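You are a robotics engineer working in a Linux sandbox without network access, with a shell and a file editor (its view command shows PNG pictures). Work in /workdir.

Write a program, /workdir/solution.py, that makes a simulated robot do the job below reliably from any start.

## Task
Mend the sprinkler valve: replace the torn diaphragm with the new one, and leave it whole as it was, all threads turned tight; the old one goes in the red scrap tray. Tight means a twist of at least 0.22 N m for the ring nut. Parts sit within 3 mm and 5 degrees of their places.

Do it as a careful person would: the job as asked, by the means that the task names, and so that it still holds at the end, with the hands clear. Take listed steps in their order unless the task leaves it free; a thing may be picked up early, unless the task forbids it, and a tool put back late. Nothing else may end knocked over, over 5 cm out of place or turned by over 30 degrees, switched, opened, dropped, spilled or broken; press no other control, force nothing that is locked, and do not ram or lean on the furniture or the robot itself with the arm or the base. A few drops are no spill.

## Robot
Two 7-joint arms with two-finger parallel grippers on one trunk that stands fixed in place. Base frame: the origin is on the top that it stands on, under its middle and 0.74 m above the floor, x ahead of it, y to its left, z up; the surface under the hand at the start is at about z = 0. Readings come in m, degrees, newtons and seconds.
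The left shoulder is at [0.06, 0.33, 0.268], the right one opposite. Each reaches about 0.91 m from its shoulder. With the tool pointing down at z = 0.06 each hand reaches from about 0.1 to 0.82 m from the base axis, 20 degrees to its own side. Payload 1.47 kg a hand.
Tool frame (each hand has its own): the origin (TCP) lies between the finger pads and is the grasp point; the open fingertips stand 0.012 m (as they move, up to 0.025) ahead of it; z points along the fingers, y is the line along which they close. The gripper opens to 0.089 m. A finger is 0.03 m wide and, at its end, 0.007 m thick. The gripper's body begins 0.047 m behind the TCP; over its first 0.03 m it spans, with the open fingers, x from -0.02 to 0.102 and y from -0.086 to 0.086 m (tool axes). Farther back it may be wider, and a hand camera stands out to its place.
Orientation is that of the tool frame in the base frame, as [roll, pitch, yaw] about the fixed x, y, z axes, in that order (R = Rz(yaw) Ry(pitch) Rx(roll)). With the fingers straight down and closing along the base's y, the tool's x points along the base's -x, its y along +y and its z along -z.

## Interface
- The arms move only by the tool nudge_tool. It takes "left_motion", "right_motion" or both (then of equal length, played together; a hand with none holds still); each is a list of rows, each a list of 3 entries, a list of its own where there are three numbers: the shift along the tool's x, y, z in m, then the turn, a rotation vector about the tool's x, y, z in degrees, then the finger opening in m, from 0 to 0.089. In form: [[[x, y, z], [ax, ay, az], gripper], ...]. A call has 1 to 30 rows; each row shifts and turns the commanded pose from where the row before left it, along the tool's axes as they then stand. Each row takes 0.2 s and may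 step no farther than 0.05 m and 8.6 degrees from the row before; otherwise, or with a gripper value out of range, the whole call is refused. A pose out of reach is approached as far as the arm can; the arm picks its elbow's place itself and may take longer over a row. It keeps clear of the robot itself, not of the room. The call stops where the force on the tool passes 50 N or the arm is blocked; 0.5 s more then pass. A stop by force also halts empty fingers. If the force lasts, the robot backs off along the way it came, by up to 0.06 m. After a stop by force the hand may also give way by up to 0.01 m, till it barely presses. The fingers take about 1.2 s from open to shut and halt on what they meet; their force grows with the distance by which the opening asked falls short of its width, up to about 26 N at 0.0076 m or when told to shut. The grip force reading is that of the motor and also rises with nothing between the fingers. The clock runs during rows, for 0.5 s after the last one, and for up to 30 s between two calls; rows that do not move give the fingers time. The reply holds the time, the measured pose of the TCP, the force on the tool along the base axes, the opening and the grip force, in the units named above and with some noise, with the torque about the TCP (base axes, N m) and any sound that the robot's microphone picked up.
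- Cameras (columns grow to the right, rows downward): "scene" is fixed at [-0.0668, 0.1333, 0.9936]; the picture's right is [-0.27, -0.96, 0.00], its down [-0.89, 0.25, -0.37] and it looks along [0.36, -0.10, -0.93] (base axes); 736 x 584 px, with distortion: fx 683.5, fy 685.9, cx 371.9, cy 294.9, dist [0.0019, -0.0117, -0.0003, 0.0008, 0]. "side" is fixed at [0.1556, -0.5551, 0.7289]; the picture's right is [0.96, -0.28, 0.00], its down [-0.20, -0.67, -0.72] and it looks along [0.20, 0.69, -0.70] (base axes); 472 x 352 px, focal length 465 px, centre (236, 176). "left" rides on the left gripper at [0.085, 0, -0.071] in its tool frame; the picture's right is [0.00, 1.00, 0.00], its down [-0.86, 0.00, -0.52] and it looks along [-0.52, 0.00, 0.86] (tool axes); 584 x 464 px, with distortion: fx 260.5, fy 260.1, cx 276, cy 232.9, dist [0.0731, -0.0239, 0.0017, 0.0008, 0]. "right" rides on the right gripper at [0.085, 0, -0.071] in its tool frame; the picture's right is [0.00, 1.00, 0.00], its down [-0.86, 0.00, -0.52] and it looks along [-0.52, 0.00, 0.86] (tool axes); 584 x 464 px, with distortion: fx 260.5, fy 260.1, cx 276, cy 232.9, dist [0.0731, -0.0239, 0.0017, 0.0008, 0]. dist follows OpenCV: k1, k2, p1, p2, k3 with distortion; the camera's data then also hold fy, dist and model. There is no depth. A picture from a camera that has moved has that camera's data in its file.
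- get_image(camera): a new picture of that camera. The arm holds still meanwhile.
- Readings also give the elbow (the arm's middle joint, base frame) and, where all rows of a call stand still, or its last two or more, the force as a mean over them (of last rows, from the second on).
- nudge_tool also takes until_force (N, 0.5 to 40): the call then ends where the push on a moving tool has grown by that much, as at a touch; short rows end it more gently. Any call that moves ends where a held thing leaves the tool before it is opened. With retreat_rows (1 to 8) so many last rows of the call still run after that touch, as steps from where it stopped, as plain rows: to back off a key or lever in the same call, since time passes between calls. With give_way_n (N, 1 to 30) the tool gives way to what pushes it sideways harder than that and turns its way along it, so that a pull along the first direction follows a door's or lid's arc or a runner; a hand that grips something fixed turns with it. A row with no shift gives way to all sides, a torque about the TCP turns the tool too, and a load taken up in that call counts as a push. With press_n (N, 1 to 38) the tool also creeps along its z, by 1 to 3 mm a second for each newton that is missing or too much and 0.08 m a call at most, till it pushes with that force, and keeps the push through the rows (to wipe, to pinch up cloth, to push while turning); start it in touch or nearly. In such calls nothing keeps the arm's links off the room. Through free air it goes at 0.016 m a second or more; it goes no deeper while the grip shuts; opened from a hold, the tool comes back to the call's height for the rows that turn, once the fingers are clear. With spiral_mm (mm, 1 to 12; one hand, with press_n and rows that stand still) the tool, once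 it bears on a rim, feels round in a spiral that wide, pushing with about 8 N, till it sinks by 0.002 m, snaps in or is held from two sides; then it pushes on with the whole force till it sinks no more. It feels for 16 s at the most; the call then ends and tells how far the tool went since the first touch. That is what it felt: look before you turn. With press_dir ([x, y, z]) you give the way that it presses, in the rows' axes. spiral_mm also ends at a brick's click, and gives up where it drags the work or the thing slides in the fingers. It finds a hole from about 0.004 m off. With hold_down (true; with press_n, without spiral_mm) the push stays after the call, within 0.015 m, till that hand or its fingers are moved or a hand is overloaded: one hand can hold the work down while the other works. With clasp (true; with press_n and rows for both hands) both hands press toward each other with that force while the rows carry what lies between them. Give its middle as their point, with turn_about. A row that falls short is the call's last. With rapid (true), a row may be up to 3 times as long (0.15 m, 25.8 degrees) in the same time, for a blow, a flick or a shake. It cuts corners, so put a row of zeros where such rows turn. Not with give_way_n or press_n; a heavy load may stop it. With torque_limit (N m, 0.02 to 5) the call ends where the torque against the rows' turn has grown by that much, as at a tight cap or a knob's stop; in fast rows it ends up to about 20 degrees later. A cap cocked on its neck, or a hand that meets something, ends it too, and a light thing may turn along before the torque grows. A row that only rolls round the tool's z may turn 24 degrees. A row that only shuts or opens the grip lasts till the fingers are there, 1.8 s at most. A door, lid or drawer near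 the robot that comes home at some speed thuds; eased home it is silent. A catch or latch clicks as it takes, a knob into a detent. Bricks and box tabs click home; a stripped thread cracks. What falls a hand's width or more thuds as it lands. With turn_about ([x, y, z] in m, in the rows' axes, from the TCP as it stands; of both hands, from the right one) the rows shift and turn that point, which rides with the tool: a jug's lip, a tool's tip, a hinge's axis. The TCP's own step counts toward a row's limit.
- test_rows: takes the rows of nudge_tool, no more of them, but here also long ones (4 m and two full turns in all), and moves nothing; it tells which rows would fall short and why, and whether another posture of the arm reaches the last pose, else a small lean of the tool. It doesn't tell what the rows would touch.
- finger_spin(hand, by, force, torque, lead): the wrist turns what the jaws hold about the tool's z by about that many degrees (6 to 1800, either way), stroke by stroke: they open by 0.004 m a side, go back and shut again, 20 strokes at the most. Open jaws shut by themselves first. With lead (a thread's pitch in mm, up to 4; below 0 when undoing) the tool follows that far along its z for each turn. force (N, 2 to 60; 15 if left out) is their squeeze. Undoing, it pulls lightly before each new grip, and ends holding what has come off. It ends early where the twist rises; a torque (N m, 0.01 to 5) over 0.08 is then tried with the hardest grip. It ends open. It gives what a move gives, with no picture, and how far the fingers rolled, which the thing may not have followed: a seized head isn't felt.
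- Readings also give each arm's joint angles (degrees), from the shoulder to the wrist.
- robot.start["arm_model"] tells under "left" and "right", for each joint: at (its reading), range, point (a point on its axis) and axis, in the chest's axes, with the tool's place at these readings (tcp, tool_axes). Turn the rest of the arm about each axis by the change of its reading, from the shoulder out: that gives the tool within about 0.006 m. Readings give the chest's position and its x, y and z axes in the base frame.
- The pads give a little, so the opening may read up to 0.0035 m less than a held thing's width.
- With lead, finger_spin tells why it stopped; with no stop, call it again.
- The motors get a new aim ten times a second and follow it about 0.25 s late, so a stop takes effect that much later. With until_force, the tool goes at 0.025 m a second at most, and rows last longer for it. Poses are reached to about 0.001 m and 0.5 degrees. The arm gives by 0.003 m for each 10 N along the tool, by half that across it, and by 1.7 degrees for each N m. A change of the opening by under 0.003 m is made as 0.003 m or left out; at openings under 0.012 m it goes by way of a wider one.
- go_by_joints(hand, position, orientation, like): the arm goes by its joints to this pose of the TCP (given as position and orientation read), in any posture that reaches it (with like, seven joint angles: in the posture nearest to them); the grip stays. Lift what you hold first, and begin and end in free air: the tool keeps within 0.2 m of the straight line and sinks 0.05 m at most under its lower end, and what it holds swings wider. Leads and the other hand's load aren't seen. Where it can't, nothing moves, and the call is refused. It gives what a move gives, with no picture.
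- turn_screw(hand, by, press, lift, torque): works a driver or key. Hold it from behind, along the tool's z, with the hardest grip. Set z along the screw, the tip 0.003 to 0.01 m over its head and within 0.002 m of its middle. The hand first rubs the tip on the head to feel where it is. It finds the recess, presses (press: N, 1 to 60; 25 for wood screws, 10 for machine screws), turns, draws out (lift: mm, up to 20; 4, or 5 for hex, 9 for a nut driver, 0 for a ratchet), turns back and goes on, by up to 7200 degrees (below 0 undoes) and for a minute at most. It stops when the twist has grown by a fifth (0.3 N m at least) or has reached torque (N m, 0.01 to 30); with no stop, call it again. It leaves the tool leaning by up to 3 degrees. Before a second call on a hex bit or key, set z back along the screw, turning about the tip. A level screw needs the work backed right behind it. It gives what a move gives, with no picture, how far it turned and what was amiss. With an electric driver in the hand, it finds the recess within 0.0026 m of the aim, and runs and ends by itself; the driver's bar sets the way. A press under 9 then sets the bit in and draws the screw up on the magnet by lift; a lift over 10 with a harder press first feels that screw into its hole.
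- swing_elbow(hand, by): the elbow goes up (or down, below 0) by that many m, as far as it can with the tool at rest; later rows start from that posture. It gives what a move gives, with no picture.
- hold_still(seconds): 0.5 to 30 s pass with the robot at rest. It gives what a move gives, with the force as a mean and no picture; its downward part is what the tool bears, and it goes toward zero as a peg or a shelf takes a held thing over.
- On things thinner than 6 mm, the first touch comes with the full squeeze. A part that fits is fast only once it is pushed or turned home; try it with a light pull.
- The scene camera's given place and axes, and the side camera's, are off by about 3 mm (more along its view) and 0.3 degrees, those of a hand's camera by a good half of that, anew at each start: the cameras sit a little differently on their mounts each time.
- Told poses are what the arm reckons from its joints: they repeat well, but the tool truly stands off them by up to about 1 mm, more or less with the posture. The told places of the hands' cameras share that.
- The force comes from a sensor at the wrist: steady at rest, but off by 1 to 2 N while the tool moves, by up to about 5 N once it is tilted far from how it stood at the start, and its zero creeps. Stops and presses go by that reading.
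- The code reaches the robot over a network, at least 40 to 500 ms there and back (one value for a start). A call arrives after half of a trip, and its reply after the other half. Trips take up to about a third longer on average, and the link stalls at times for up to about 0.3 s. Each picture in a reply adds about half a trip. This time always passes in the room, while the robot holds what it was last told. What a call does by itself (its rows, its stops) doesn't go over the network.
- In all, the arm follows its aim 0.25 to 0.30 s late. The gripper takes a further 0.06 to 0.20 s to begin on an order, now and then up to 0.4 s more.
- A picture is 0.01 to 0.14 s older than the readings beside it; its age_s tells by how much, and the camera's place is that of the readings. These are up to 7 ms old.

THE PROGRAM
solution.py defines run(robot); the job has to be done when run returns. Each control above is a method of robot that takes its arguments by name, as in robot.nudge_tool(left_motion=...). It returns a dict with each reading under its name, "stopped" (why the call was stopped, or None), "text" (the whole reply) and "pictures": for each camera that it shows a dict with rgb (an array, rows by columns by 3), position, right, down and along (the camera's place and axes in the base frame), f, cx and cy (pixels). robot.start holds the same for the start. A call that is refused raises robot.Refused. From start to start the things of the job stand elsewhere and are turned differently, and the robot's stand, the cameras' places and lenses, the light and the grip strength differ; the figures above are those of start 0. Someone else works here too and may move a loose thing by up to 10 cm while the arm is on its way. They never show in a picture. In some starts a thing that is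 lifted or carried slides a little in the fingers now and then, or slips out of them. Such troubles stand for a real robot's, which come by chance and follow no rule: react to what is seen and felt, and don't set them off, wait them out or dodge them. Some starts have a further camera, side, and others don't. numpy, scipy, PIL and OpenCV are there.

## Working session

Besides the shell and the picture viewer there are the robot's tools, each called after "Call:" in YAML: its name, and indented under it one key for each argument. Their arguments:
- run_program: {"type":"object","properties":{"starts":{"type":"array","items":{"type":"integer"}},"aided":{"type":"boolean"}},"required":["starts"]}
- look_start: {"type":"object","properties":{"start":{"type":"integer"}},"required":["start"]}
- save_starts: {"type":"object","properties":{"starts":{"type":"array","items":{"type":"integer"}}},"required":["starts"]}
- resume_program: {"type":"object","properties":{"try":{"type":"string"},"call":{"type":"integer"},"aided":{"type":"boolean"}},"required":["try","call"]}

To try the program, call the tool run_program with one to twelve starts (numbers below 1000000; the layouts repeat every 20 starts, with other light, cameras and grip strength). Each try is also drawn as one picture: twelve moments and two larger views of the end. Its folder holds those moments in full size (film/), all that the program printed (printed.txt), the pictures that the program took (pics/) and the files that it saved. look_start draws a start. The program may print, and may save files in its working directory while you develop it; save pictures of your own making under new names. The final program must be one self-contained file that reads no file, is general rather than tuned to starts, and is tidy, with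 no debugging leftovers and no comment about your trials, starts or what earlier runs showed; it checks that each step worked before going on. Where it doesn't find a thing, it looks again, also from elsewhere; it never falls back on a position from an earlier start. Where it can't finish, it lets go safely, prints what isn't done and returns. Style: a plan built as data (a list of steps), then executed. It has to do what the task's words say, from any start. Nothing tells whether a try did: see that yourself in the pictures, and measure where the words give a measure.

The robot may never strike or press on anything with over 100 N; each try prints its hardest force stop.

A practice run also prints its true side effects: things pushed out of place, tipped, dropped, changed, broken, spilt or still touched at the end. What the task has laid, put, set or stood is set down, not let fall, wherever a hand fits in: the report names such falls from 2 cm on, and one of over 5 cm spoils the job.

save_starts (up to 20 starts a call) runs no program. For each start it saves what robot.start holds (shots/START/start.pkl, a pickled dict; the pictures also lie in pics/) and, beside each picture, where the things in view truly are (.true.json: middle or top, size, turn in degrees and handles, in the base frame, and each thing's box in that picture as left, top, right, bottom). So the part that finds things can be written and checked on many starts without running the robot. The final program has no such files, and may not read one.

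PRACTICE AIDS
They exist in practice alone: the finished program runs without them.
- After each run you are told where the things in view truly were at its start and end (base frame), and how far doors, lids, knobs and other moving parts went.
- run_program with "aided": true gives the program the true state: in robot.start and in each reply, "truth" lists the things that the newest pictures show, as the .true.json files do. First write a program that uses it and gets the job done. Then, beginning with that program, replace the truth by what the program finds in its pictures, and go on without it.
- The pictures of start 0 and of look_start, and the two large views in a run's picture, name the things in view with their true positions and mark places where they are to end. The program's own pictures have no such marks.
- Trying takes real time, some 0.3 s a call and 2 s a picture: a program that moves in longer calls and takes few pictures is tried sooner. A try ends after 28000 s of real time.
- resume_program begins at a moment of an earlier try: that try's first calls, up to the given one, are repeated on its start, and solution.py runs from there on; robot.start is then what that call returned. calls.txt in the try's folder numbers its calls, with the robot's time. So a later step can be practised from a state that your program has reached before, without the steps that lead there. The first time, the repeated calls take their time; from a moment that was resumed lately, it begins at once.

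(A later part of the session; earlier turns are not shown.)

```bash
cd /workdir; wc -l mend.py shim.py; cat build.sh; cat shim.py; sed -n 1,330p mend.py
```

```text
 1124 mend.py
   70 shim.py
 1194 total
cat /workdir/mend.py /workdir/shim.py $1 > /workdir/solution.py && python3 -m py_compile /workdir/solution.py && echo built


# ---- debug shim (not part of the final program)
_clean_run = run
def _r(x, n=4): return np.round(np.array(x, float), n).tolist()
class _Spy:
    def __init__(s, robot):
        s.robot, s.start, s.Refused, s.n, s.clock, s.pics, s.truth = robot, robot.start, robot.Refused, 0, 0, 0, {}
    def __getattr__(s, name):
        f = getattr(s.robot, name)
        def call(**k):
            s.n += 1
            try: r = f(**k)
            except Exception as e:
                print('      #%d %s REFUSED %s' % (s.n, name, e)); raise
            s.clock = r.get('clock', s.clock)
            for t in r.get('truth', []):
                if 'centre' in t: s.truth[t['name']] = t
            if name == 'test_rows':
                if 'every row' not in r['text']: print('      #%d test %s' % (s.n, ' '.join(r['text'].split())[:170]))
            elif name == 'get_image':
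                print('      #%d pic %s' % (s.n, k['camera']), [(t['name'][-8:], t['centre'], t['tilt']) for t in r.get('truth', []) if 'centre' in t and t['name'] != 'leaflet'])
            else:
                h = k.get('hand') or ('left' if 'left_motion' in k else 'right')
                rows = k.get(h + '_motion', [])
                ex = [l for l in r['text'].split('\n') if l.strip() and not l.startswith(('clock', 'left', 'right', 'chest', 'stopped', 'truth'))]
                print('      #%d t%.0f %s %dr %s p%s w%.4f F%s Tz%.2f j4,7 %s %s %s' % (s.n, s.clock, h[0], len(rows), {a: b for a, b in k.items() if 'motion' not in a} or '', r[h + '_position'], r[h + '_grip_width'], r[h + '_wrist_force'], r[h + '_torque'][2], [round(r[h + '_joint angles'][i]) for i in (3, 6)], (r['stopped'] or '')[:75], str(ex)[:300] if ex else ''))
            return r
        return call
def _trace(cls, name, show):
    f = getattr(cls, name)
    def g(self, *a, **k):
        r = f(self, *a, **k); print('   ', name, show(self, r, *a)); return r
    setattr(cls, name, g)
def _name(job, t): return [n for n, x in job.things.items() if x is t][0]
def _setup():
    _trace(Job, 'spot', lambda s, r, t, v: (_name(s, t), r, None if t.place is None else _r(t.place)))
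    _trace(Job, 'approach', lambda s, r, *a: r and (s.hand.name, _r(r.place), round(r.heading), round(r.heading - s.hand.outward(r.place)), r.lean))
    _trace(Hand, 'lower', lambda s, r, g: ('gap %.1f' % (1000 * r), 'xy err', _r(1000 * (s.place - g.place)[:2], 1), 'foot', None if s.load_foot is None else _r(1000 * s.load_foot, 1)))
    _trace(Job, 'centre_on_valve', lambda s, r: (s.main.name, _r(s.valve.place), 'cam', _r(1000 * s.main.camera_shift, 1), _r(s.stroke, 0)))
    fit, search = View.fit, View.search
    def fit2(self, *a, **k):
        r = fit(self, *a, **k)
        if not getattr(self, 'busy', 0): print('    fit Q%.2f' % r[0], _r(r[1]), 'shift', _r(1000 * (r[1] - a[1]), 1))
        return r
    def search2(self, thing, *a):
        self.busy = 1; r = search(self, thing, *a); self.busy = 0
        print('    search', thing.colour, [('%.2f' % x[0], _r(x[1], 3), _r(x[2][:, 2], 1)) for x in sorted(r, key=lambda x: -x[0])[:3]]); return r
    View.fit, View.search = fit2, search2
    do = Job.do
    def do2(self, *a):
        print('STEP', a, 'call', self.robot.n, 't', self.robot.clock)
        try: return do(self, *a)
        finally:
            if a[0] in ('centre_on_valve', 'scrap'):
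                cv2.imwrite('map_%s.png' % a[0], cv2.resize(np.uint8(255 * np.sqrt(self.table.heights(self.solids(), 0.0) / 0.28))[::-1, ::-1], None, fx=2, fy=2))
    Job.do = do2
def run(robot):
    import traceback, io, contextlib
    _setup()
    out = io.StringIO()
    try:
        with contextlib.redirect_stdout(out):
            try: _clean_run(_Spy(robot))
            except Exception: print('CRASH', traceback.format_exc())
    finally:
        open('trace.txt', 'w').write(out.getvalue())
        L = out.getvalue().split('\n')
        if 'CRASH' in out.getvalue(): print('\n'.join(L[-8:]))
        else: print('\n'.join(l[:150] for l in L if l and not l.startswith((' ', 'STEP'))))
"""Mend the sprinkler valve: swap the torn diaphragm for the new one and close the valve tight.

Things are found by matching the outlines of simple solids to the colours in the pictures.
The valve's axis is then felt with the fingers, which also calibrates the hand's camera.
Lengths are in metres and angles in degrees.
"""
import math
from dataclasses import dataclass, field, replace
from typing import NamedTuple

import cv2
import numpy as np
from scipy.spatial.transform import Rotation

PLAN = [
    ("survey", None),
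    ("centre_on_valve", None),
    ("unscrew", "ring nut"),
    ("set_aside", "ring nut"),
    ("set_aside", "bonnet"),
    ("set_aside", "spring"),
    ("scrap", "torn diaphragm"),
    ("insert", "new diaphragm"),
    ("insert", "spring"),
    ("insert", "bonnet"),
    ("screw_on", "ring nut"),
    ("withdraw", None),
]
ATTEMPTS = 12

UP = np.array([0.0, 0.0, 1.0])
FLAT = np.array([1.0, 1.0, 0.0])
PITCH = 0.003
MOST_TURNING = 2200
TIGHT = 0.4
NUT_TIGHT_AT = 0.072
TRAY_FLOOR = 0.004
BOARD_TOP = 0.012
RIGHTING_LEANS = (-55.0, 35.0)      # a lying part is taken at the first lean and stood up at the second
SHOULDERS = {"left": np.array([0.06, 0.33, 0.0]), "right": np.array([0.06, -0.33, 0.0])}


class Retry(Exception):
    """The step did not work and is to be begun again."""


class Slipped(Retry):
    """What the fingers held has fallen."""


class GiveUp(Exception):
    """The job cannot be finished."""


# ---------------------------------------------------------------------------------------------
# Shapes: lists of (material, corners of a convex solid), from the foot upward.

def turn(axis, degrees):
    return Rotation.from_euler(axis, degrees, degrees=True).as_matrix()


def azimuth(direction):
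    return math.degrees(math.atan2(direction[1], direction[0]))


def drum(radius, low, high, top_radius=None):
    a = np.linspace(0, 2 * np.pi, 32, endpoint=False)
    return np.vstack([np.column_stack([r * np.cos(a), r * np.sin(a), np.full_like(a, z)])
                      for r, z in ((radius, low), (top_radius or radius, high))])


def pipe(radius, half_length):
    return drum(radius, -half_length, half_length)[:, [0, 2, 1]] + 0.037 * UP


def box(xs, ys, zs):
    return np.array([[x, y, z] for x in xs for y in ys for z in zs])


def posed(shape, place, axes=np.eye(3)):
    return [(material, corners @ axes.T + place) for material, corners in shape]


def corners_of(shape):
    return np.vstack([corners for _, corners in shape])


def diaphragm(disc, stem):
    return [(disc, drum(0.019, 0.0005, 0.004)), (stem, drum(0.0048, 0.004, 0.0245))]


BODY = [("board", box((-0.045, 0.045), (-0.14, 0.14), (0.0, BOARD_TOP))), ("white", pipe(0.0155, 0.13)),
        ("dark", pipe(0.018, 0.05)), ("dark", drum(0.0245, 0.025, 0.081))]
NUT = [("grey", drum(0.029, 0.001, 0.0172)), ("any", drum(0.016, 0.0152, 0.0152))]
BONNET = [("green", drum(0.0235, 0.006, 0.009)), ("green", drum(0.016, 0.009, 0.026)),
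          ("green", drum(0.016, 0.026, 0.032, 0.0115)), ("dark", drum(0.0115, 0.032, 0.0595))]
SPRING = [("coil", drum(0.008, -0.0005, 0.0245))]
TRAY = [("red", np.vstack([drum(0.011, 0.0, 0.024) + at for at in box((-0.048, 0.048), (-0.038, 0.038), (0,))]))]
VALVE_TOP = posed(NUT[:1], NUT_TIGHT_AT * UP) + posed(BONNET[1:], 0.075 * UP)
ROBOT = [("any", corners) for corners in
         [drum(0.052, 0.0, 0.06), box((-0.06, 0.067), (-0.026, 0.026), (0.08, 0.115)),
          box((-0.09, 0.015), (-0.03, 0.03), (0.1, 0.25))]
         + [drum(r, 0.0, h) + at for r, h in ((0.064, 0.02), (0.05, 0.25)) for at in SHOULDERS.values()]]


def fingertip(opening):
    """How far the fingertips stand ahead of the TCP."""
    return 0.012 + 0.013 * math.sqrt(max(0.0, 1 - (opening / 0.089) ** 2))


def fingers(opening):
    tip, half = fingertip(opening), opening / 2
    shape = []
    for side in (-1, 1):
        end = box((-0.015, 0.015), (side * half, side * (half + 0.007)), (tip,))
        knuckle = box((-0.015, 0.015), (side * half, side * (half + 0.02)), (tip - 0.04,))
        root = box((-0.018, 0.018), (side * 0.01, side * (0.055 + 0.7 * half)), (-0.047,))
        shape += [("any", np.vstack([end, knuckle])), ("any", np.vstack([knuckle, root]))]
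    return shape


def gripper_points(opening):
    """Points that fill the gripper, in the tool's axes."""
    def blend(count):
        return np.column_stack([np.linspace(1, 0, count), np.linspace(0, 1, count)])
    body = np.kron(np.kron(blend(9), blend(12)), blend(2)) @ box((-0.03, 0.105), (-0.086, 0.086), (-0.08, -0.045))
    weights = np.kron(np.kron(blend(6), blend(4)), blend(4))
    return np.vstack([body] + [weights @ corners for _, corners in fingers(opening)])


class Grip(NamedTuple):
    tips: float                 # how far up a part's axis the fingertips come
    width: float                # the part's width there
    opening: float              # how wide the fingers open around it


@dataclass
class Thing:
    shape: list
    colour: str                 # the material by which it is spotted
    grips: tuple = ()           # for a part of the valve: when it stands, and when it lies
    tilt: float = 0.0           # of its axis when it lies
    seat: float = 0.0           # height of its foot when it is put into the valve
    seated: bool = False
    place: np.ndarray = None    # its foot, as last known
    axes: np.ndarray = field(default_factory=lambda: np.eye(3))
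    heading: float = None       # the hand's heading when it was set down
    lost: bool = True
    fallen: bool = False        # it may lie any way up
    misses: list = field(default_factory=list)      # where it seemed to be, and was not

    @property
    def lying(self):
        return bool(self.axes[2, 2] < 0.5)

    @property
    def grip(self):
        return self.grips[self.lying]

    def solids(self):
        return posed(self.shape, self.place, self.axes)

    def stances(self):
        """The ways in which it may rest on the table, as (height of its foot, axes)."""
        if not self.grips:
            return [(0.0, turn("z", angle)) for angle in range(0, 180, 15)]
        tipped = turn("y", self.tilt)
        height = -np.min(corners_of(self.shape) @ tipped[2])
        lying = [(height, turn("z", angle) @ tipped) for angle in range(0, 360, 20) if self.fallen]
        return [(0.0, np.eye(3) if self.lying else self.axes)] + lying


def job_things():
    stem, rim = Grip(0.014, 0.0084, 0.026), Grip(0.006, 0.039, 0.062)
    return {
        "valve": Thing(BODY + VALVE_TOP, "green"),
        "tray": Thing(TRAY, "red"),
        "ring nut": Thing(NUT, "grey", (Grip(0.0045, 0.0587, 0.075), Grip(0.018, 0.0587, 0.08)), 90, 0.080, True),
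        "bonnet": Thing(BONNET, "green", (Grip(0.0385, 0.024, 0.042), Grip(0.052, 0.024, 0.05)), 103, 0.075, True),
        "spring": Thing(SPRING, "coil", (Grip(0.0105, 0.0158, 0.032), Grip(0.016, 0.0158, 0.04)), 90, 0.074, True),
        "torn diaphragm": Thing(diaphragm("worn", "any"), "worn", (stem, rim), 125, 0.070, True),
        "new diaphragm": Thing(diaphragm("blue", "white"), "blue", (stem, rim), 125, 0.070),
    }


# ---------------------------------------------------------------------------------------------
# Seeing

def ramp(value, zero, one):
    return np.clip((value - zero) / (one - zero), 0.0, 1.0)


def blur(image, sigma):
    return cv2.GaussianBlur(image, (0, 0), sigma)


def window(image, low, high):
    """The part of an image between two pixel corners, zero outside it."""
    shift = np.float32([[1, 0, -low[0]], [0, 1, -low[1]]])
    return cv2.warpAffine(image, shift, tuple(map(int, high - low)), flags=cv2.INTER_NEAREST)


def materials(rgb, seen):
    """How much each pixel looks like each material, judged against the colour of the table's wood."""
    log = np.log(blur(np.float32(rgb), 0.7) + 6)
    tone = np.dstack([log[..., 0] - log[..., 1], log[..., 2] - log[..., 1], log.mean(axis=2)])
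    sample = tone[::4, ::4][seen[::4, ::4] > 0]
    wood = np.array([0.09, -0.3, 0.0])
    for width in (0.1, 0.06, 0.04, 0.03, 0.03):
        weight = np.exp(-np.sum((sample - wood)[:, :2] ** 2, axis=1) / (2 * width ** 2)) + 1e-12
        wood = weight @ sample / weight.sum()
    red, blue, light = np.moveaxis(tone - np.float32(wood), 2, 0)
    cool, green = blue - red, -blue - red
    looks = {"blue": ramp(cool, 0.45, 1.1), "green": ramp(green, 0.05, 0.45), "red": ramp(red, 0.25, 0.65)}
    plain = 1 - np.maximum.reduce(list(looks.values()))
    pale = ramp(cool, 0.05, 0.22) * plain
    ground = blur(cv2.morphologyEx(blur(cool, 1.5), cv2.MORPH_OPEN, np.ones((41, 41))), 3)
    looks.update(board=ramp(-cool, 0.05, 0.18) * plain,
                 white=pale * ramp(light, -0.25, 0.15),
                 dark=np.maximum(pale * ramp(light, 0.15, -0.15), plain * ramp(light, -0.6, -1.0)),
                 grey=ramp(cool, 0.03, 0.3) * plain * ramp(light, 0.3, 0.05),
                 worn=ramp(cool, 0.03, 0.18) * plain,
                 coil=ramp(cool - ground, 0.03, 0.15) * plain,
                 wood=ramp(abs(cool), 0.14, 0.08) * ramp(abs(green), 0.14, 0.08) * ramp(light, -1.0, -0.7))
    looks["ground"] = np.maximum.reduce([looks["wood"], looks["board"], looks["red"]])
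    return looks


class View:
    """One picture with its camera. `shift` corrects the camera's told place."""

    def __init__(self, picture, shift=0.0, gripper=None):
        self.eye = np.array(picture["position"]) + shift
        self.axes = np.array([picture["right"], picture["down"], picture["along"]])
        self.focal = np.array([picture["f"], picture.get("fy", picture["f"])])
        self.centre = np.array([picture["cx"], picture["cy"]])
        self.dist = picture.get("dist", np.zeros(5))
        self.size = np.array(picture["rgb"].shape[1::-1])
        self.clear = np.ones(self.size[::-1], np.float32)
        if gripper:
            self.clear[int(0.9 * self.size[1]):] = 0
            self.clear *= 1 - self.covered(gripper)
        self.seen = self.clear
        self.looks = materials(picture["rgb"], self.clear)

    def project(self, points):
        local = (points - self.eye) @ self.axes.T
        flat = np.clip(local[..., :2] / np.maximum(local[..., 2:], 1e-3), -3.0, 3.0)
        x, y = flat[..., 0], flat[..., 1]
        k1, k2, p1, p2, k3 = self.dist
        rr = np.minimum(x * x + y * y, 2.2)
        scale = 1 + rr * (k1 + rr * (k2 + rr * k3))
        bent = [x * scale + 2 * p1 * x * y + p2 * (rr + 2 * x * x), y * scale + 2 * p2 * x * y + p1 * (rr + 2 * y * y)]
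        return np.stack(bent, axis=-1) * self.focal + self.centre

    def covered(self, solids):
        mask = np.zeros(self.size[::-1], np.uint8)
        for _, corners in solids:
            if np.all((corners - self.eye) @ self.axes[2] > 0):
                cv2.fillConvexPoly(mask, cv2.convexHull(np.int32(self.project(corners))), 1)
        return cv2.dilate(mask, np.ones((5, 5)))

    def ignore(self, solids):
        self.seen = self.clear * (1 - self.covered(solids))

    def sample(self, material, points):
        """How much the picture looks like the material at these points; zero where they are not seen."""
        image = np.float32(self.seen * self.looks.get(material, 1.0))
        pixels = np.float32(self.project(points)).reshape(len(points), -1, 2)
        return cv2.remap(image, pixels, None, cv2.INTER_LINEAR).reshape(points.shape[:-1])

    def share(self, material, place, radius):
        """The share of a circle, as far as it is seen, that shows the material."""
        circle = drum(radius, 0.0, 0.0) + place
        return self.sample(material, circle).sum() / max(self.sample("any", circle).sum(), 8.0)

    def match(self, solids, reach, edge):
        """Slide the solids' outlines over the picture. Gives the best level shift and its quality, 0 to 1."""
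        middle = corners_of(solids).mean(axis=0)
        pixel = self.project(middle)
        if np.any(pixel < 0) or np.any(pixel > self.size) or np.linalg.norm(middle - self.eye) < 0.07:
            return np.zeros(3), 0.0
        per_metre = (self.project(middle + 0.001 * np.eye(3)[:2]) - pixel).T / 0.001
        scale = np.abs(per_metre).sum(axis=1).max()
        sigma, slack = max(1.2, edge * scale), int(reach * scale) + 2
        pixels = self.project(corners_of(solids))
        low, high = np.int32(pixels.min(axis=0) - 3 * sigma), np.int32(pixels.max(axis=0) + 3 * sigma)
        names = sorted({material for material, _ in solids})
        canvas = np.zeros(3 * (high - low)[::-1], np.uint8)
        for material, corners in sorted(solids, key=lambda solid: solid[1].mean(axis=0) @ (self.eye - middle)):
            hull = cv2.convexHull(np.int32(16 * (3 * (self.project(corners) - low) + 1)))
            cv2.fillConvexPoly(canvas, hull, names.index(material) + 1, shift=4)
        seen, around = window(self.seen, low, high), window(self.seen, low - slack, high + slack)
        response, whole, shown = 0.0, 1e-9, 0.0
        for label, material in enumerate(names, 1):
            if material in self.looks:
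                mask = cv2.resize(np.float32(canvas == label), seen.shape[::-1], interpolation=cv2.INTER_AREA)
                mask = blur(mask, 0.8)
                kernel = mask - blur(mask, sigma)
                whole, shown = whole + np.sum(kernel * mask), shown + np.sum(kernel * mask * seen)
                area = window(self.looks[material], low - slack, high + slack) * around
                response = response + cv2.matchTemplate(area, kernel * seen, cv2.TM_CCORR)
        row, column = np.unravel_index(np.argmax(response[1:-1, 1:-1]), (2 * slack - 1,) * 2)
        peak = response[row:row + 3, column:column + 3]
        fine = [np.clip((c - a) / max(2 * (2 * b - a - c), 1e-9), -1, 1) for a, b, c in (peak[1], peak[:, 1])]
        shift = np.linalg.solve(per_metre, np.array([column, row]) + 1 - slack + fine)
        return np.append(shift, 0.0), float(peak[1, 1] / max(shown, 0.5 * whole))

    def fit(self, shape, place, axes=np.eye(3), reach=0.008):
        """The best match near a place, as (quality, place, axes)."""
        for reach, edge in ((reach, 0.003), (0.002, 0.0015)):
            shift, quality = self.match(posed(shape, place, axes), reach, edge)
            place = place + shift
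        return quality, place, axes

    def search(self, thing, zone):
        """The good matches for a thing, as (quality, place, axes), in a zone (a mask over the table's grid)."""
        coloured = corners_of([solid for solid in thing.shape if solid[0] == thing.colour])
        hits = GRID[zone & (self.sample(thing.colour, GRID + (coloured[:, 2].mean() + 0.005) * UP) > 0.45)]
        rough = []
        for seed in np.unique(np.round(hits / 0.025), axis=0) * 0.025:
            for height, axes in thing.stances():
                place = seed - axes @ coloured.mean(axis=0) * FLAT + height * UP
                shift, quality = self.match(posed(thing.shape, place, axes), 0.018, 0.004)
                rough.append((quality, place + shift, axes))
        found = []
        for quality, place, axes in sorted(rough, key=lambda match: -match[0]):
            rivals = [other[1] for other in found if abs(other[2][2, 2] - axes[2, 2]) < 0.5]
            if quality > 0.25 and sum(np.linalg.norm(place - other) < 0.02 for other in rivals) <= bool(place[2]):
                best = self.fit(thing.shape, place, axes)
```

```bash
cd /workdir; sed -n 330,720p mend.py
```

```text
                best = self.fit(thing.shape, place, axes)
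                for angle in (8, -8, 4, -4, 2, -2) if place[2] or not thing.grips else ():
                    other = self.fit(thing.shape, best[1], turn("z", angle) @ best[2])
                    best = other if other[0] > best[0] else best
                found.append(best)
        return found


# ---------------------------------------------------------------------------------------------
# The table as a map

CELL = 0.004
GRID = np.stack(np.meshgrid(np.arange(-0.12, 0.76, CELL), np.arange(-0.62, 0.62, CELL), [0.0], indexing="ij"), -1)[:, :, 0]


def cell(points):
    index = np.clip(np.round((points[..., :2] - GRID[0, 0, :2]) / CELL), 0, np.array(GRID.shape[:2]) - 1).astype(int)
    return index[..., 0], index[..., 1]


def disc(radius):
    return cv2.getStructuringElement(cv2.MORPH_ELLIPSE, (2 * round(radius / CELL) + 1,) * 2)


def depth_inside(mask):
    return cv2.distanceTransform(np.uint8(mask), cv2.DIST_L2, 5) * CELL


def distance_from(place):
    return np.linalg.norm((GRID - place) * FLAT, axis=2)


def relief(solids):
    heights = np.zeros(GRID.shape[:2], np.float32)
    for _, corners in sorted(solids, key=lambda solid: solid[1][:, 2].max()):
        outline = cv2.convexHull(np.int32(np.column_stack(cell(corners)[::-1])))
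        cv2.fillConvexPoly(heights, outline, float(corners[:, 2].max()) + 0.002)
    return heights


def lowest(heights, points, pose):
    """The lowest height of the TCP, over the pose's place, at which points in the tool's axes clear the heights."""
    offsets = points @ pose.axes().T
    return float(np.max(heights[cell(offsets + pose.place)] - offsets[:, 2]))


class Table:
    """Where the table has been seen bare. The rest counts as tall and steep, like the leaflet on its stand."""

    def __init__(self):
        self.bare = np.zeros(GRID.shape[:2], bool)
        self.top = self.bare

    def add(self, view, solids):
        view.ignore([])
        wood = (view.sample("wood", GRID) > 0.9) & (distance_from(view.eye) < 1.5 * view.eye[2])
        self.bare |= cv2.morphologyEx(np.uint8(wood), cv2.MORPH_OPEN, disc(0.02)) > 0
        self.bare |= cv2.dilate(relief(solids), disc(0.012)) > 0
        joined = cv2.morphologyEx(np.uint8(self.bare), cv2.MORPH_CLOSE, disc(0.008))
        joined = cv2.morphologyEx(joined, cv2.MORPH_OPEN, disc(0.008))
        _, labels = cv2.connectedComponents(joined)
        self.top = labels == 1 + np.argmax(np.append(np.bincount(labels.ravel())[1:], 0))

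    def heights(self, solids, margin):
        unknown = np.minimum(2.7 * depth_inside(np.repeat(~self.top, 3, axis=1))[:, 1::3], 0.275)
        return cv2.dilate(np.maximum(unknown, relief(solids)), disc(margin))


# ---------------------------------------------------------------------------------------------
# Moving

class Pose(NamedTuple):
    """A pose of the TCP. The heading is the way to the hand's camera; with no lean the fingers point down."""
    place: np.ndarray
    heading: float
    lean: float = 0.0

    def axes(self):
        return turn("z", self.heading) @ turn("y", self.lean) @ np.diag([1.0, -1.0, -1.0])

    def at(self, height):
        return self._replace(place=self.place * FLAT + height * UP)

    def raised(self, rise):
        return self._replace(place=self.place + rise * UP)


def between(start, end, step, swing):
    count = max(1, math.ceil(np.linalg.norm(end.place - start.place) / step),
                math.ceil((abs(end.heading - start.heading) + abs(end.lean - start.lean)) / swing))
    return [Pose(*(a + (b - a) * i / count for a, b in zip(start, end))) for i in range(1, count + 1)]


def through(start, route, step, swing):
    return [pose for a, b in zip([start] + route, route) for pose in between(a, b, step, swing)]


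def hug(path, floors):
    """Give the poses of a level path the least heights that clear the floors and change by ramps."""
    run = np.cumsum([0] + [np.linalg.norm(b.place - a.place) + 0.0005 * abs(b.heading - a.heading)
                           for a, b in zip(path, path[1:])])
    heights = np.max(np.array(floors) - 2 * abs(run[:, None] - run), axis=1)
    return [pose.at(height) for pose, height in zip(path, heights)]


class Hand:
    """One arm. It keeps track of the commanded pose, since the rows are steps from there."""

    def __init__(self, robot, name):
        self.robot, self.name = robot, name
        self.side = 1 if name == "left" else -1
        self.camera_shift = np.zeros(3)
        self.load = None            # the thing in the fingers
        self.load_foot = None       # its foot and its axes, in the tool's axes
        self.load_axes = None
        self.read(robot.start)
        self.opening = min(self.width, 0.089)
        self.pose = self.aim_axes = None
        twist = self.side * robot.start[name + "_joint angles"][6]
        self.find_aim([Pose(self.place, self.outward(self.place) + twist)])

    def read(self, reply):
        self.place = np.array(reply[self.name + "_position"])
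        self.axes = Rotation.from_euler("xyz", reply[self.name + "_orientation"], degrees=True).as_matrix()
        self.width = reply[self.name + "_grip_width"]
        self.force = np.array(reply[self.name + "_wrist_force"])
        return reply

    def find_aim(self, path):
        """After a move that ended early: the commanded pose is where the hand stands on its path, or off it."""
        heading = azimuth(self.axes[:, 1]) + 90

        def beyond(pose):
            return (heading - pose.heading + 180) % 360 - 180

        nearest = min(path, key=lambda pose: np.linalg.norm(pose.place - self.place) + 0.0005 * abs(beyond(pose)))
        if np.linalg.norm(nearest.place - self.place) < 0.003 and abs(beyond(nearest)) < 1.5:
            self.pose, self.aim_axes = nearest, nearest.axes()
        else:
            self.pose, self.aim_axes = Pose(self.place, nearest.heading + beyond(nearest), nearest.lean), self.axes

    def outward(self, place):
        """The heading at a place that leaves the wrist's last joint in the middle of its range."""
        return azimuth(place - SHOULDERS[self.name])

    def headings(self, place, liked=None, step=15):
        """The headings that the wrist allows at a place, in steps from the one that is liked, the nearest first."""
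        outward, liked = self.outward(place), self.pose.heading if liked is None else liked
        allowed = [liked + angle for angle in range(-720, 721, step) if abs(liked + angle - outward) < 166]
        return sorted(allowed, key=lambda heading: abs(heading - liked) + 360 * (abs(heading - outward) > 140))

    def rows(self, poses):
        rows, place, axes = [], self.pose.place, self.aim_axes
        for pose in poses:
            spin = Rotation.from_matrix(axes.T @ pose.axes()).as_rotvec(degrees=True)
            rows.append([(axes.T @ (pose.place - place)).tolist(), spin.tolist(), self.opening])
            place, axes = pose.place, pose.axes()
        return {self.name + "_motion": rows}

    def reaches(self, route):
        return "every row is in reach" in self.robot.test_rows(**self.rows(through(self.pose, route, 1.0, 120)))["text"]

    def follow(self, route, step=0.035, swing=8.0, **limits):
        """Move through the poses. Tells whether one of the limits ended the move."""
        poses = through(self.pose, route, step, swing)
        for first in range(0, len(poses), 30):
            start, part = self.pose, poses[first:first + 30]
            stopped = self.read(self.robot.nudge_tool(**self.rows(part), **limits))["stopped"]
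            self.pose, self.aim_axes = part[-1], part[-1].axes()
            miss = Rotation.from_matrix(self.axes @ self.aim_axes.T).as_rotvec()
            short = np.linalg.norm(self.place - self.pose.place) > 0.008 or np.linalg.norm(miss) > 0.1
            if stopped or short:
                self.find_aim([start] + through(start, part, 0.0005, 1.0))
            self.check_load()
            if stopped and limits:
                return True
            if stopped or short:
                raise Retry("the arm did not get where it was sent")
        if self.load or self.opening:
            self.pose = self.pose._replace(place=self.pose.place + 0.35 * (self.place - self.pose.place))
            self.aim_axes = Rotation.from_rotvec(0.35 * miss).as_matrix() @ self.aim_axes
        return False

    def roll_to(self, goal):
        """Shift to a pose nearby, then roll to its heading with the fingers open."""
        if self.follow([goal._replace(heading=self.pose.heading), goal], step=0.004, swing=22.0, torque_limit=1.0):
            raise Retry("the fingers met something")

    def lower(self, goal):
        """Go gently down onto a pose until something bears. Gives how far above the pose that was."""
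        for _ in range(2):
            near = goal.at(min(self.pose.place[2], goal.place[2] + 0.014))
            descent = through(self.pose, [goal.at(self.pose.place[2]), near], 0.005, 8.0)
            self.follow(descent + between(near, goal.raised(-0.007), 0.002, 8.0), until_force=4)
            gap = self.place[2] - goal.place[2]
            if gap < 0.002:
                break
        return gap

    def feel_in(self):
        """Feel round in a spiral with the load bearing. Tells whether it sank in or is held from the sides."""
        reply = self.read(self.robot.nudge_tool(**self.rows([self.pose] * 2), press_n=8, spiral_mm=4))
        self.find_aim([self.pose])
        self.check_load()
        print('    SPIRAL', reply["stopped"], reply["text"][-300:])
        return True

    def set_opening(self, opening):
        if opening != self.opening:
            self.opening = opening
            self.read(self.robot.nudge_tool(**{self.name + "_motion": [[[0, 0, 0], [0, 0, 0], opening]]}))

    def holds(self, part):
        return abs(self.width - part.grip.width) < 0.003

    def grip(self, part):
        self.set_opening(0.0)
        return self.holds(part)

    def take_up(self, part):
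        """Note how a gripped part sits in the fingers."""
        self.load, part.seated = part, False
        self.load_foot = self.axes.T @ (part.place - self.place) * [1, 0, 1]
        self.load_axes = self.pose.axes().T @ part.axes

    def load_pose(self):
        return self.place + self.axes @ self.load_foot, self.pose.axes() @ self.load_axes

    def upright_lean(self):
        """The lean at which the load stands upright."""
        return round(azimuth(-self.load_axes[[2, 0], 2]))

    def check_load(self):
        if self.load and not self.holds(self.load):
            part, self.load = self.load, None
            part.place, part.axes, part.lost, part.fallen = self.load_pose()[0] * FLAT, np.eye(3), True, True
            raise Slipped("it slipped out of the fingers")

    def points(self, opening):
        """Points on the gripper and on what it holds, in the tool's axes."""
        if not self.load:
            return gripper_points(opening)
        load = corners_of(posed(self.load.shape, self.load_foot, self.load_axes))
        return np.vstack([gripper_points(self.width), gripper_points(opening), load, self.load_foot])

    def arm_points(self, pose):
        """Points under the wrist and the forearm at a pose, in the tool's axes."""
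        wrist = -0.247 * pose.axes()[:, 2]
        to_shoulder = SHOULDERS[self.name] + 0.268 * UP - pose.place - wrist
        span = np.linalg.norm(to_shoulder)
        elbow = wrist + 0.55 * to_shoulder + math.sqrt(max(0.0, 0.33 ** 2 - span ** 2 / 4)) * UP
        points = [drum(0.05, -0.03, -0.03) + at for at in np.linspace(0.45 * wrist, wrist, 4)]
        points += [drum(0.09, -0.06, -0.06) + at for at in np.linspace(wrist, elbow, 8)]
        return np.vstack(points) @ pose.axes()

    def view(self):
        picture = self.robot.get_image(camera=self.name)["pictures"][self.name]
        gripper = posed(fingers(self.width), self.place, self.axes)
        if self.load:
            gripper += posed(self.load.shape, *self.load_pose())
        return View(picture, self.axes @ self.camera_shift, gripper)


# ---------------------------------------------------------------------------------------------
# The job

class Job:
    def __init__(self, robot):
        self.robot = robot
        self.things = job_things()
        self.valve, self.tray, self.nut = (self.things[name] for name in ("valve", "tray", "ring nut"))
        self.table = Table()
        self.hands = [Hand(robot, name) for name in SHOULDERS]
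        self.main = self.hand = self.hands[0]
        self.stroke = None          # the headings between which the main hand turns the nut

    # What stands where

    def solids(self, without=None):
        known = [thing for thing in self.things.values() if not thing.lost and thing is not without
                 and thing is not self.hand.load]
        return [solid for thing in known for solid in thing.solids()]

    def heights(self, margin, without=None):
        return self.table.heights(ROBOT + self.solids(without), margin)

    def put_valve_at(self, place):
        self.valve.shape, self.valve.place = BODY, place
        for part in self.things.values():
            if part.seated:
                part.place, part.lost = place + (NUT_TIGHT_AT if part is self.nut else part.seat) * UP, False

    def spot(self, thing, view):
        """Find a thing on the table in a picture, and note its place."""
        others = ROBOT + self.solids(without=thing)
        view.ignore([solid for solid in others if not (thing.fallen and solid[0] in ("board", "red"))])
        near = thing.place is not None
        zone = distance_from(thing.place) < 0.3 if near else distance_from(np.array([0.25, 0, 0])) < 0.5
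        best = 0.0
        for quality, place, axes in view.search(thing, zone & self.table.top if near else zone):
            if thing.fallen and relief(self.valve.solids())[cell(place)]:
                quality, place, axes = view.fit(thing.shape, place + BOARD_TOP * UP, axes, reach=0.015)
            corners = corners_of(posed(thing.shape, place, axes)) * FLAT
            radius = np.linalg.norm(corners - corners.mean(axis=0), axis=1).max() + 0.012
            ground = view.share("ground" if thing.fallen else "wood", corners.mean(axis=0), radius)
            if (quality > 0.45 and ground > (0.6 if thing.colour == "coil" else 0.25) and quality * (1 + ground) > best
                    and all(np.linalg.norm(place - miss) > 0.006 for miss in thing.misses)):
                best, thing.place, thing.axes = quality * (1 + ground), place, axes
        thing.lost = not best
        self.table.add(view, ROBOT + self.solids())
        return not thing.lost

    def scene(self):
        return View(self.robot.get_image(camera="scene")["pictures"]["scene"])

    def views_around(self, place):
        """Pictures of a place and its surroundings, from more and more viewpoints."""
        hand = self.hand
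        for away, angle in ((0.0, 0), (0.0, 120), (0.0, 240), (0.12, 0), (0.12, 120), (0.12, 240)):
            over = place * FLAT + turn("z", angle) @ [away, 0, 0] + (0.24 + away) * UP
            liked = hand.outward(over) + (hand.pose.heading + bool(angle) * 120 - hand.outward(over) + 180) % 360 - 180
            if self.approach([Pose(over, heading) for heading in hand.headings(over, liked)[:4]], 0.0, 0.089):
                yield hand.view()
        self.rest(hand)
        yield self.scene()

    def seek(self, thing):
        if not any(self.spot(thing, view) for view in self.views_around(thing.place)):
            raise GiveUp("it is nowhere to be seen")

    # Getting there

    def rest(self, hand):
        place = np.array([0.28, 0.5 * hand.side, 0.4])
        twist = np.clip(hand.pose.heading - hand.outward(hand.pose.place), -90, 90)
        if hand.place[2] < 0.3:
            hand.follow([hand.pose.at(0.33)])
        hand.follow([Pose(place, hand.outward(place) + twist)])

    def use(self, hand):
        if hand is not self.hand:
            self.rest(self.hand)
            self.hand = hand

    def with_room(self, goals, opening, without=None):
        """Those poses at which gripper and arm fit: first the roomy ones, from which the camera sees the work."""
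        points = gripper_points(opening)
        sight = np.linspace([0.015, 0.0, 0.022], [0.085, 0.0, -0.071], 12)
        tight, roomy = self.heights(0.004, without), self.heights(0.016, without)
        room = self.table.heights(self.solids(without), 0.0)
        fitting = [goal for goal in goals if goal.place[2] >= lowest(tight, points, goal)
                   and goal.place[2] >= lowest(room, self.hand.arm_points(goal), goal)]
        return sorted(fitting, key=lambda goal: lowest(roomy, np.vstack([points, sight]), goal) > goal.place[2])

    def ways(self, goal):
        """Level paths from the hand to a goal. For a load, those that pass over the fewest things come first."""
        start = self.hand.pose
        middle = (start.place + goal.place) / 2
        corners = [np.array([max(middle[0], 0.26), middle[1], 0.0])]
        if self.hand.load:
            corners += [self.valve.place + side * 0.085 * self.valve.axes[:, np.argmax(abs(self.valve.axes[0]))]
                        for side in (-1, 1)]
        routes = [[goal]] + [[end._replace(place=corner), goal] for corner in corners for end in (start, goal)]
        paths = [[start] + through(start, [pose.at(start.place[2]) for pose in route], 0.013, 4.0) for route in routes]
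        if self.hand.load:
            covered = self.heights(0.025) > 0
            paths.sort(key=lambda path: sum(0.2 + covered[cell(pose.place)] for pose in path))
        return paths[:3]

    def approach(self, goals, hover, opening):
        """Travel over all obstacles to above the first goal that the arm can reach, and give that goal."""
        hand = self.hand
        heights, points = np.maximum(self.heights(0.012), 0.01 if hand.load else 0.045), hand.points(opening)
        for goal in goals:
            for path in self.ways(goal):
                floors = [lowest(heights, points, pose) + 0.019 for pose in path]
                above = goal.at(max(floors[-1], goal.place[2] + hover))
                path = hug(path, [max(floors[0], hand.pose.place[2])] + floors[1:-1] + [above.place[2]])
                if hand.reaches(path[::math.ceil(len(path) / 20)] + [path[-1], goal]):
                    if not hand.load:
                        hand.opening = opening
                    hand.follow([path[0]] + path[:-1:2] + [path[-1], above, above], step=0.03)
                    return goal
        return None

    def grip_pose(self, part, heading, lean=0.0):
        forward, _, down = Pose(0, heading, lean).axes().T
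        dip = 0.015 * abs(forward[2])
        tips = part.place + part.grip.tips * part.axes[:, 2]
        if part.lying:
            tips = tips * FLAT + (0.003 + dip + np.min(corners_of(part.solids())[:, 2])) * UP
```

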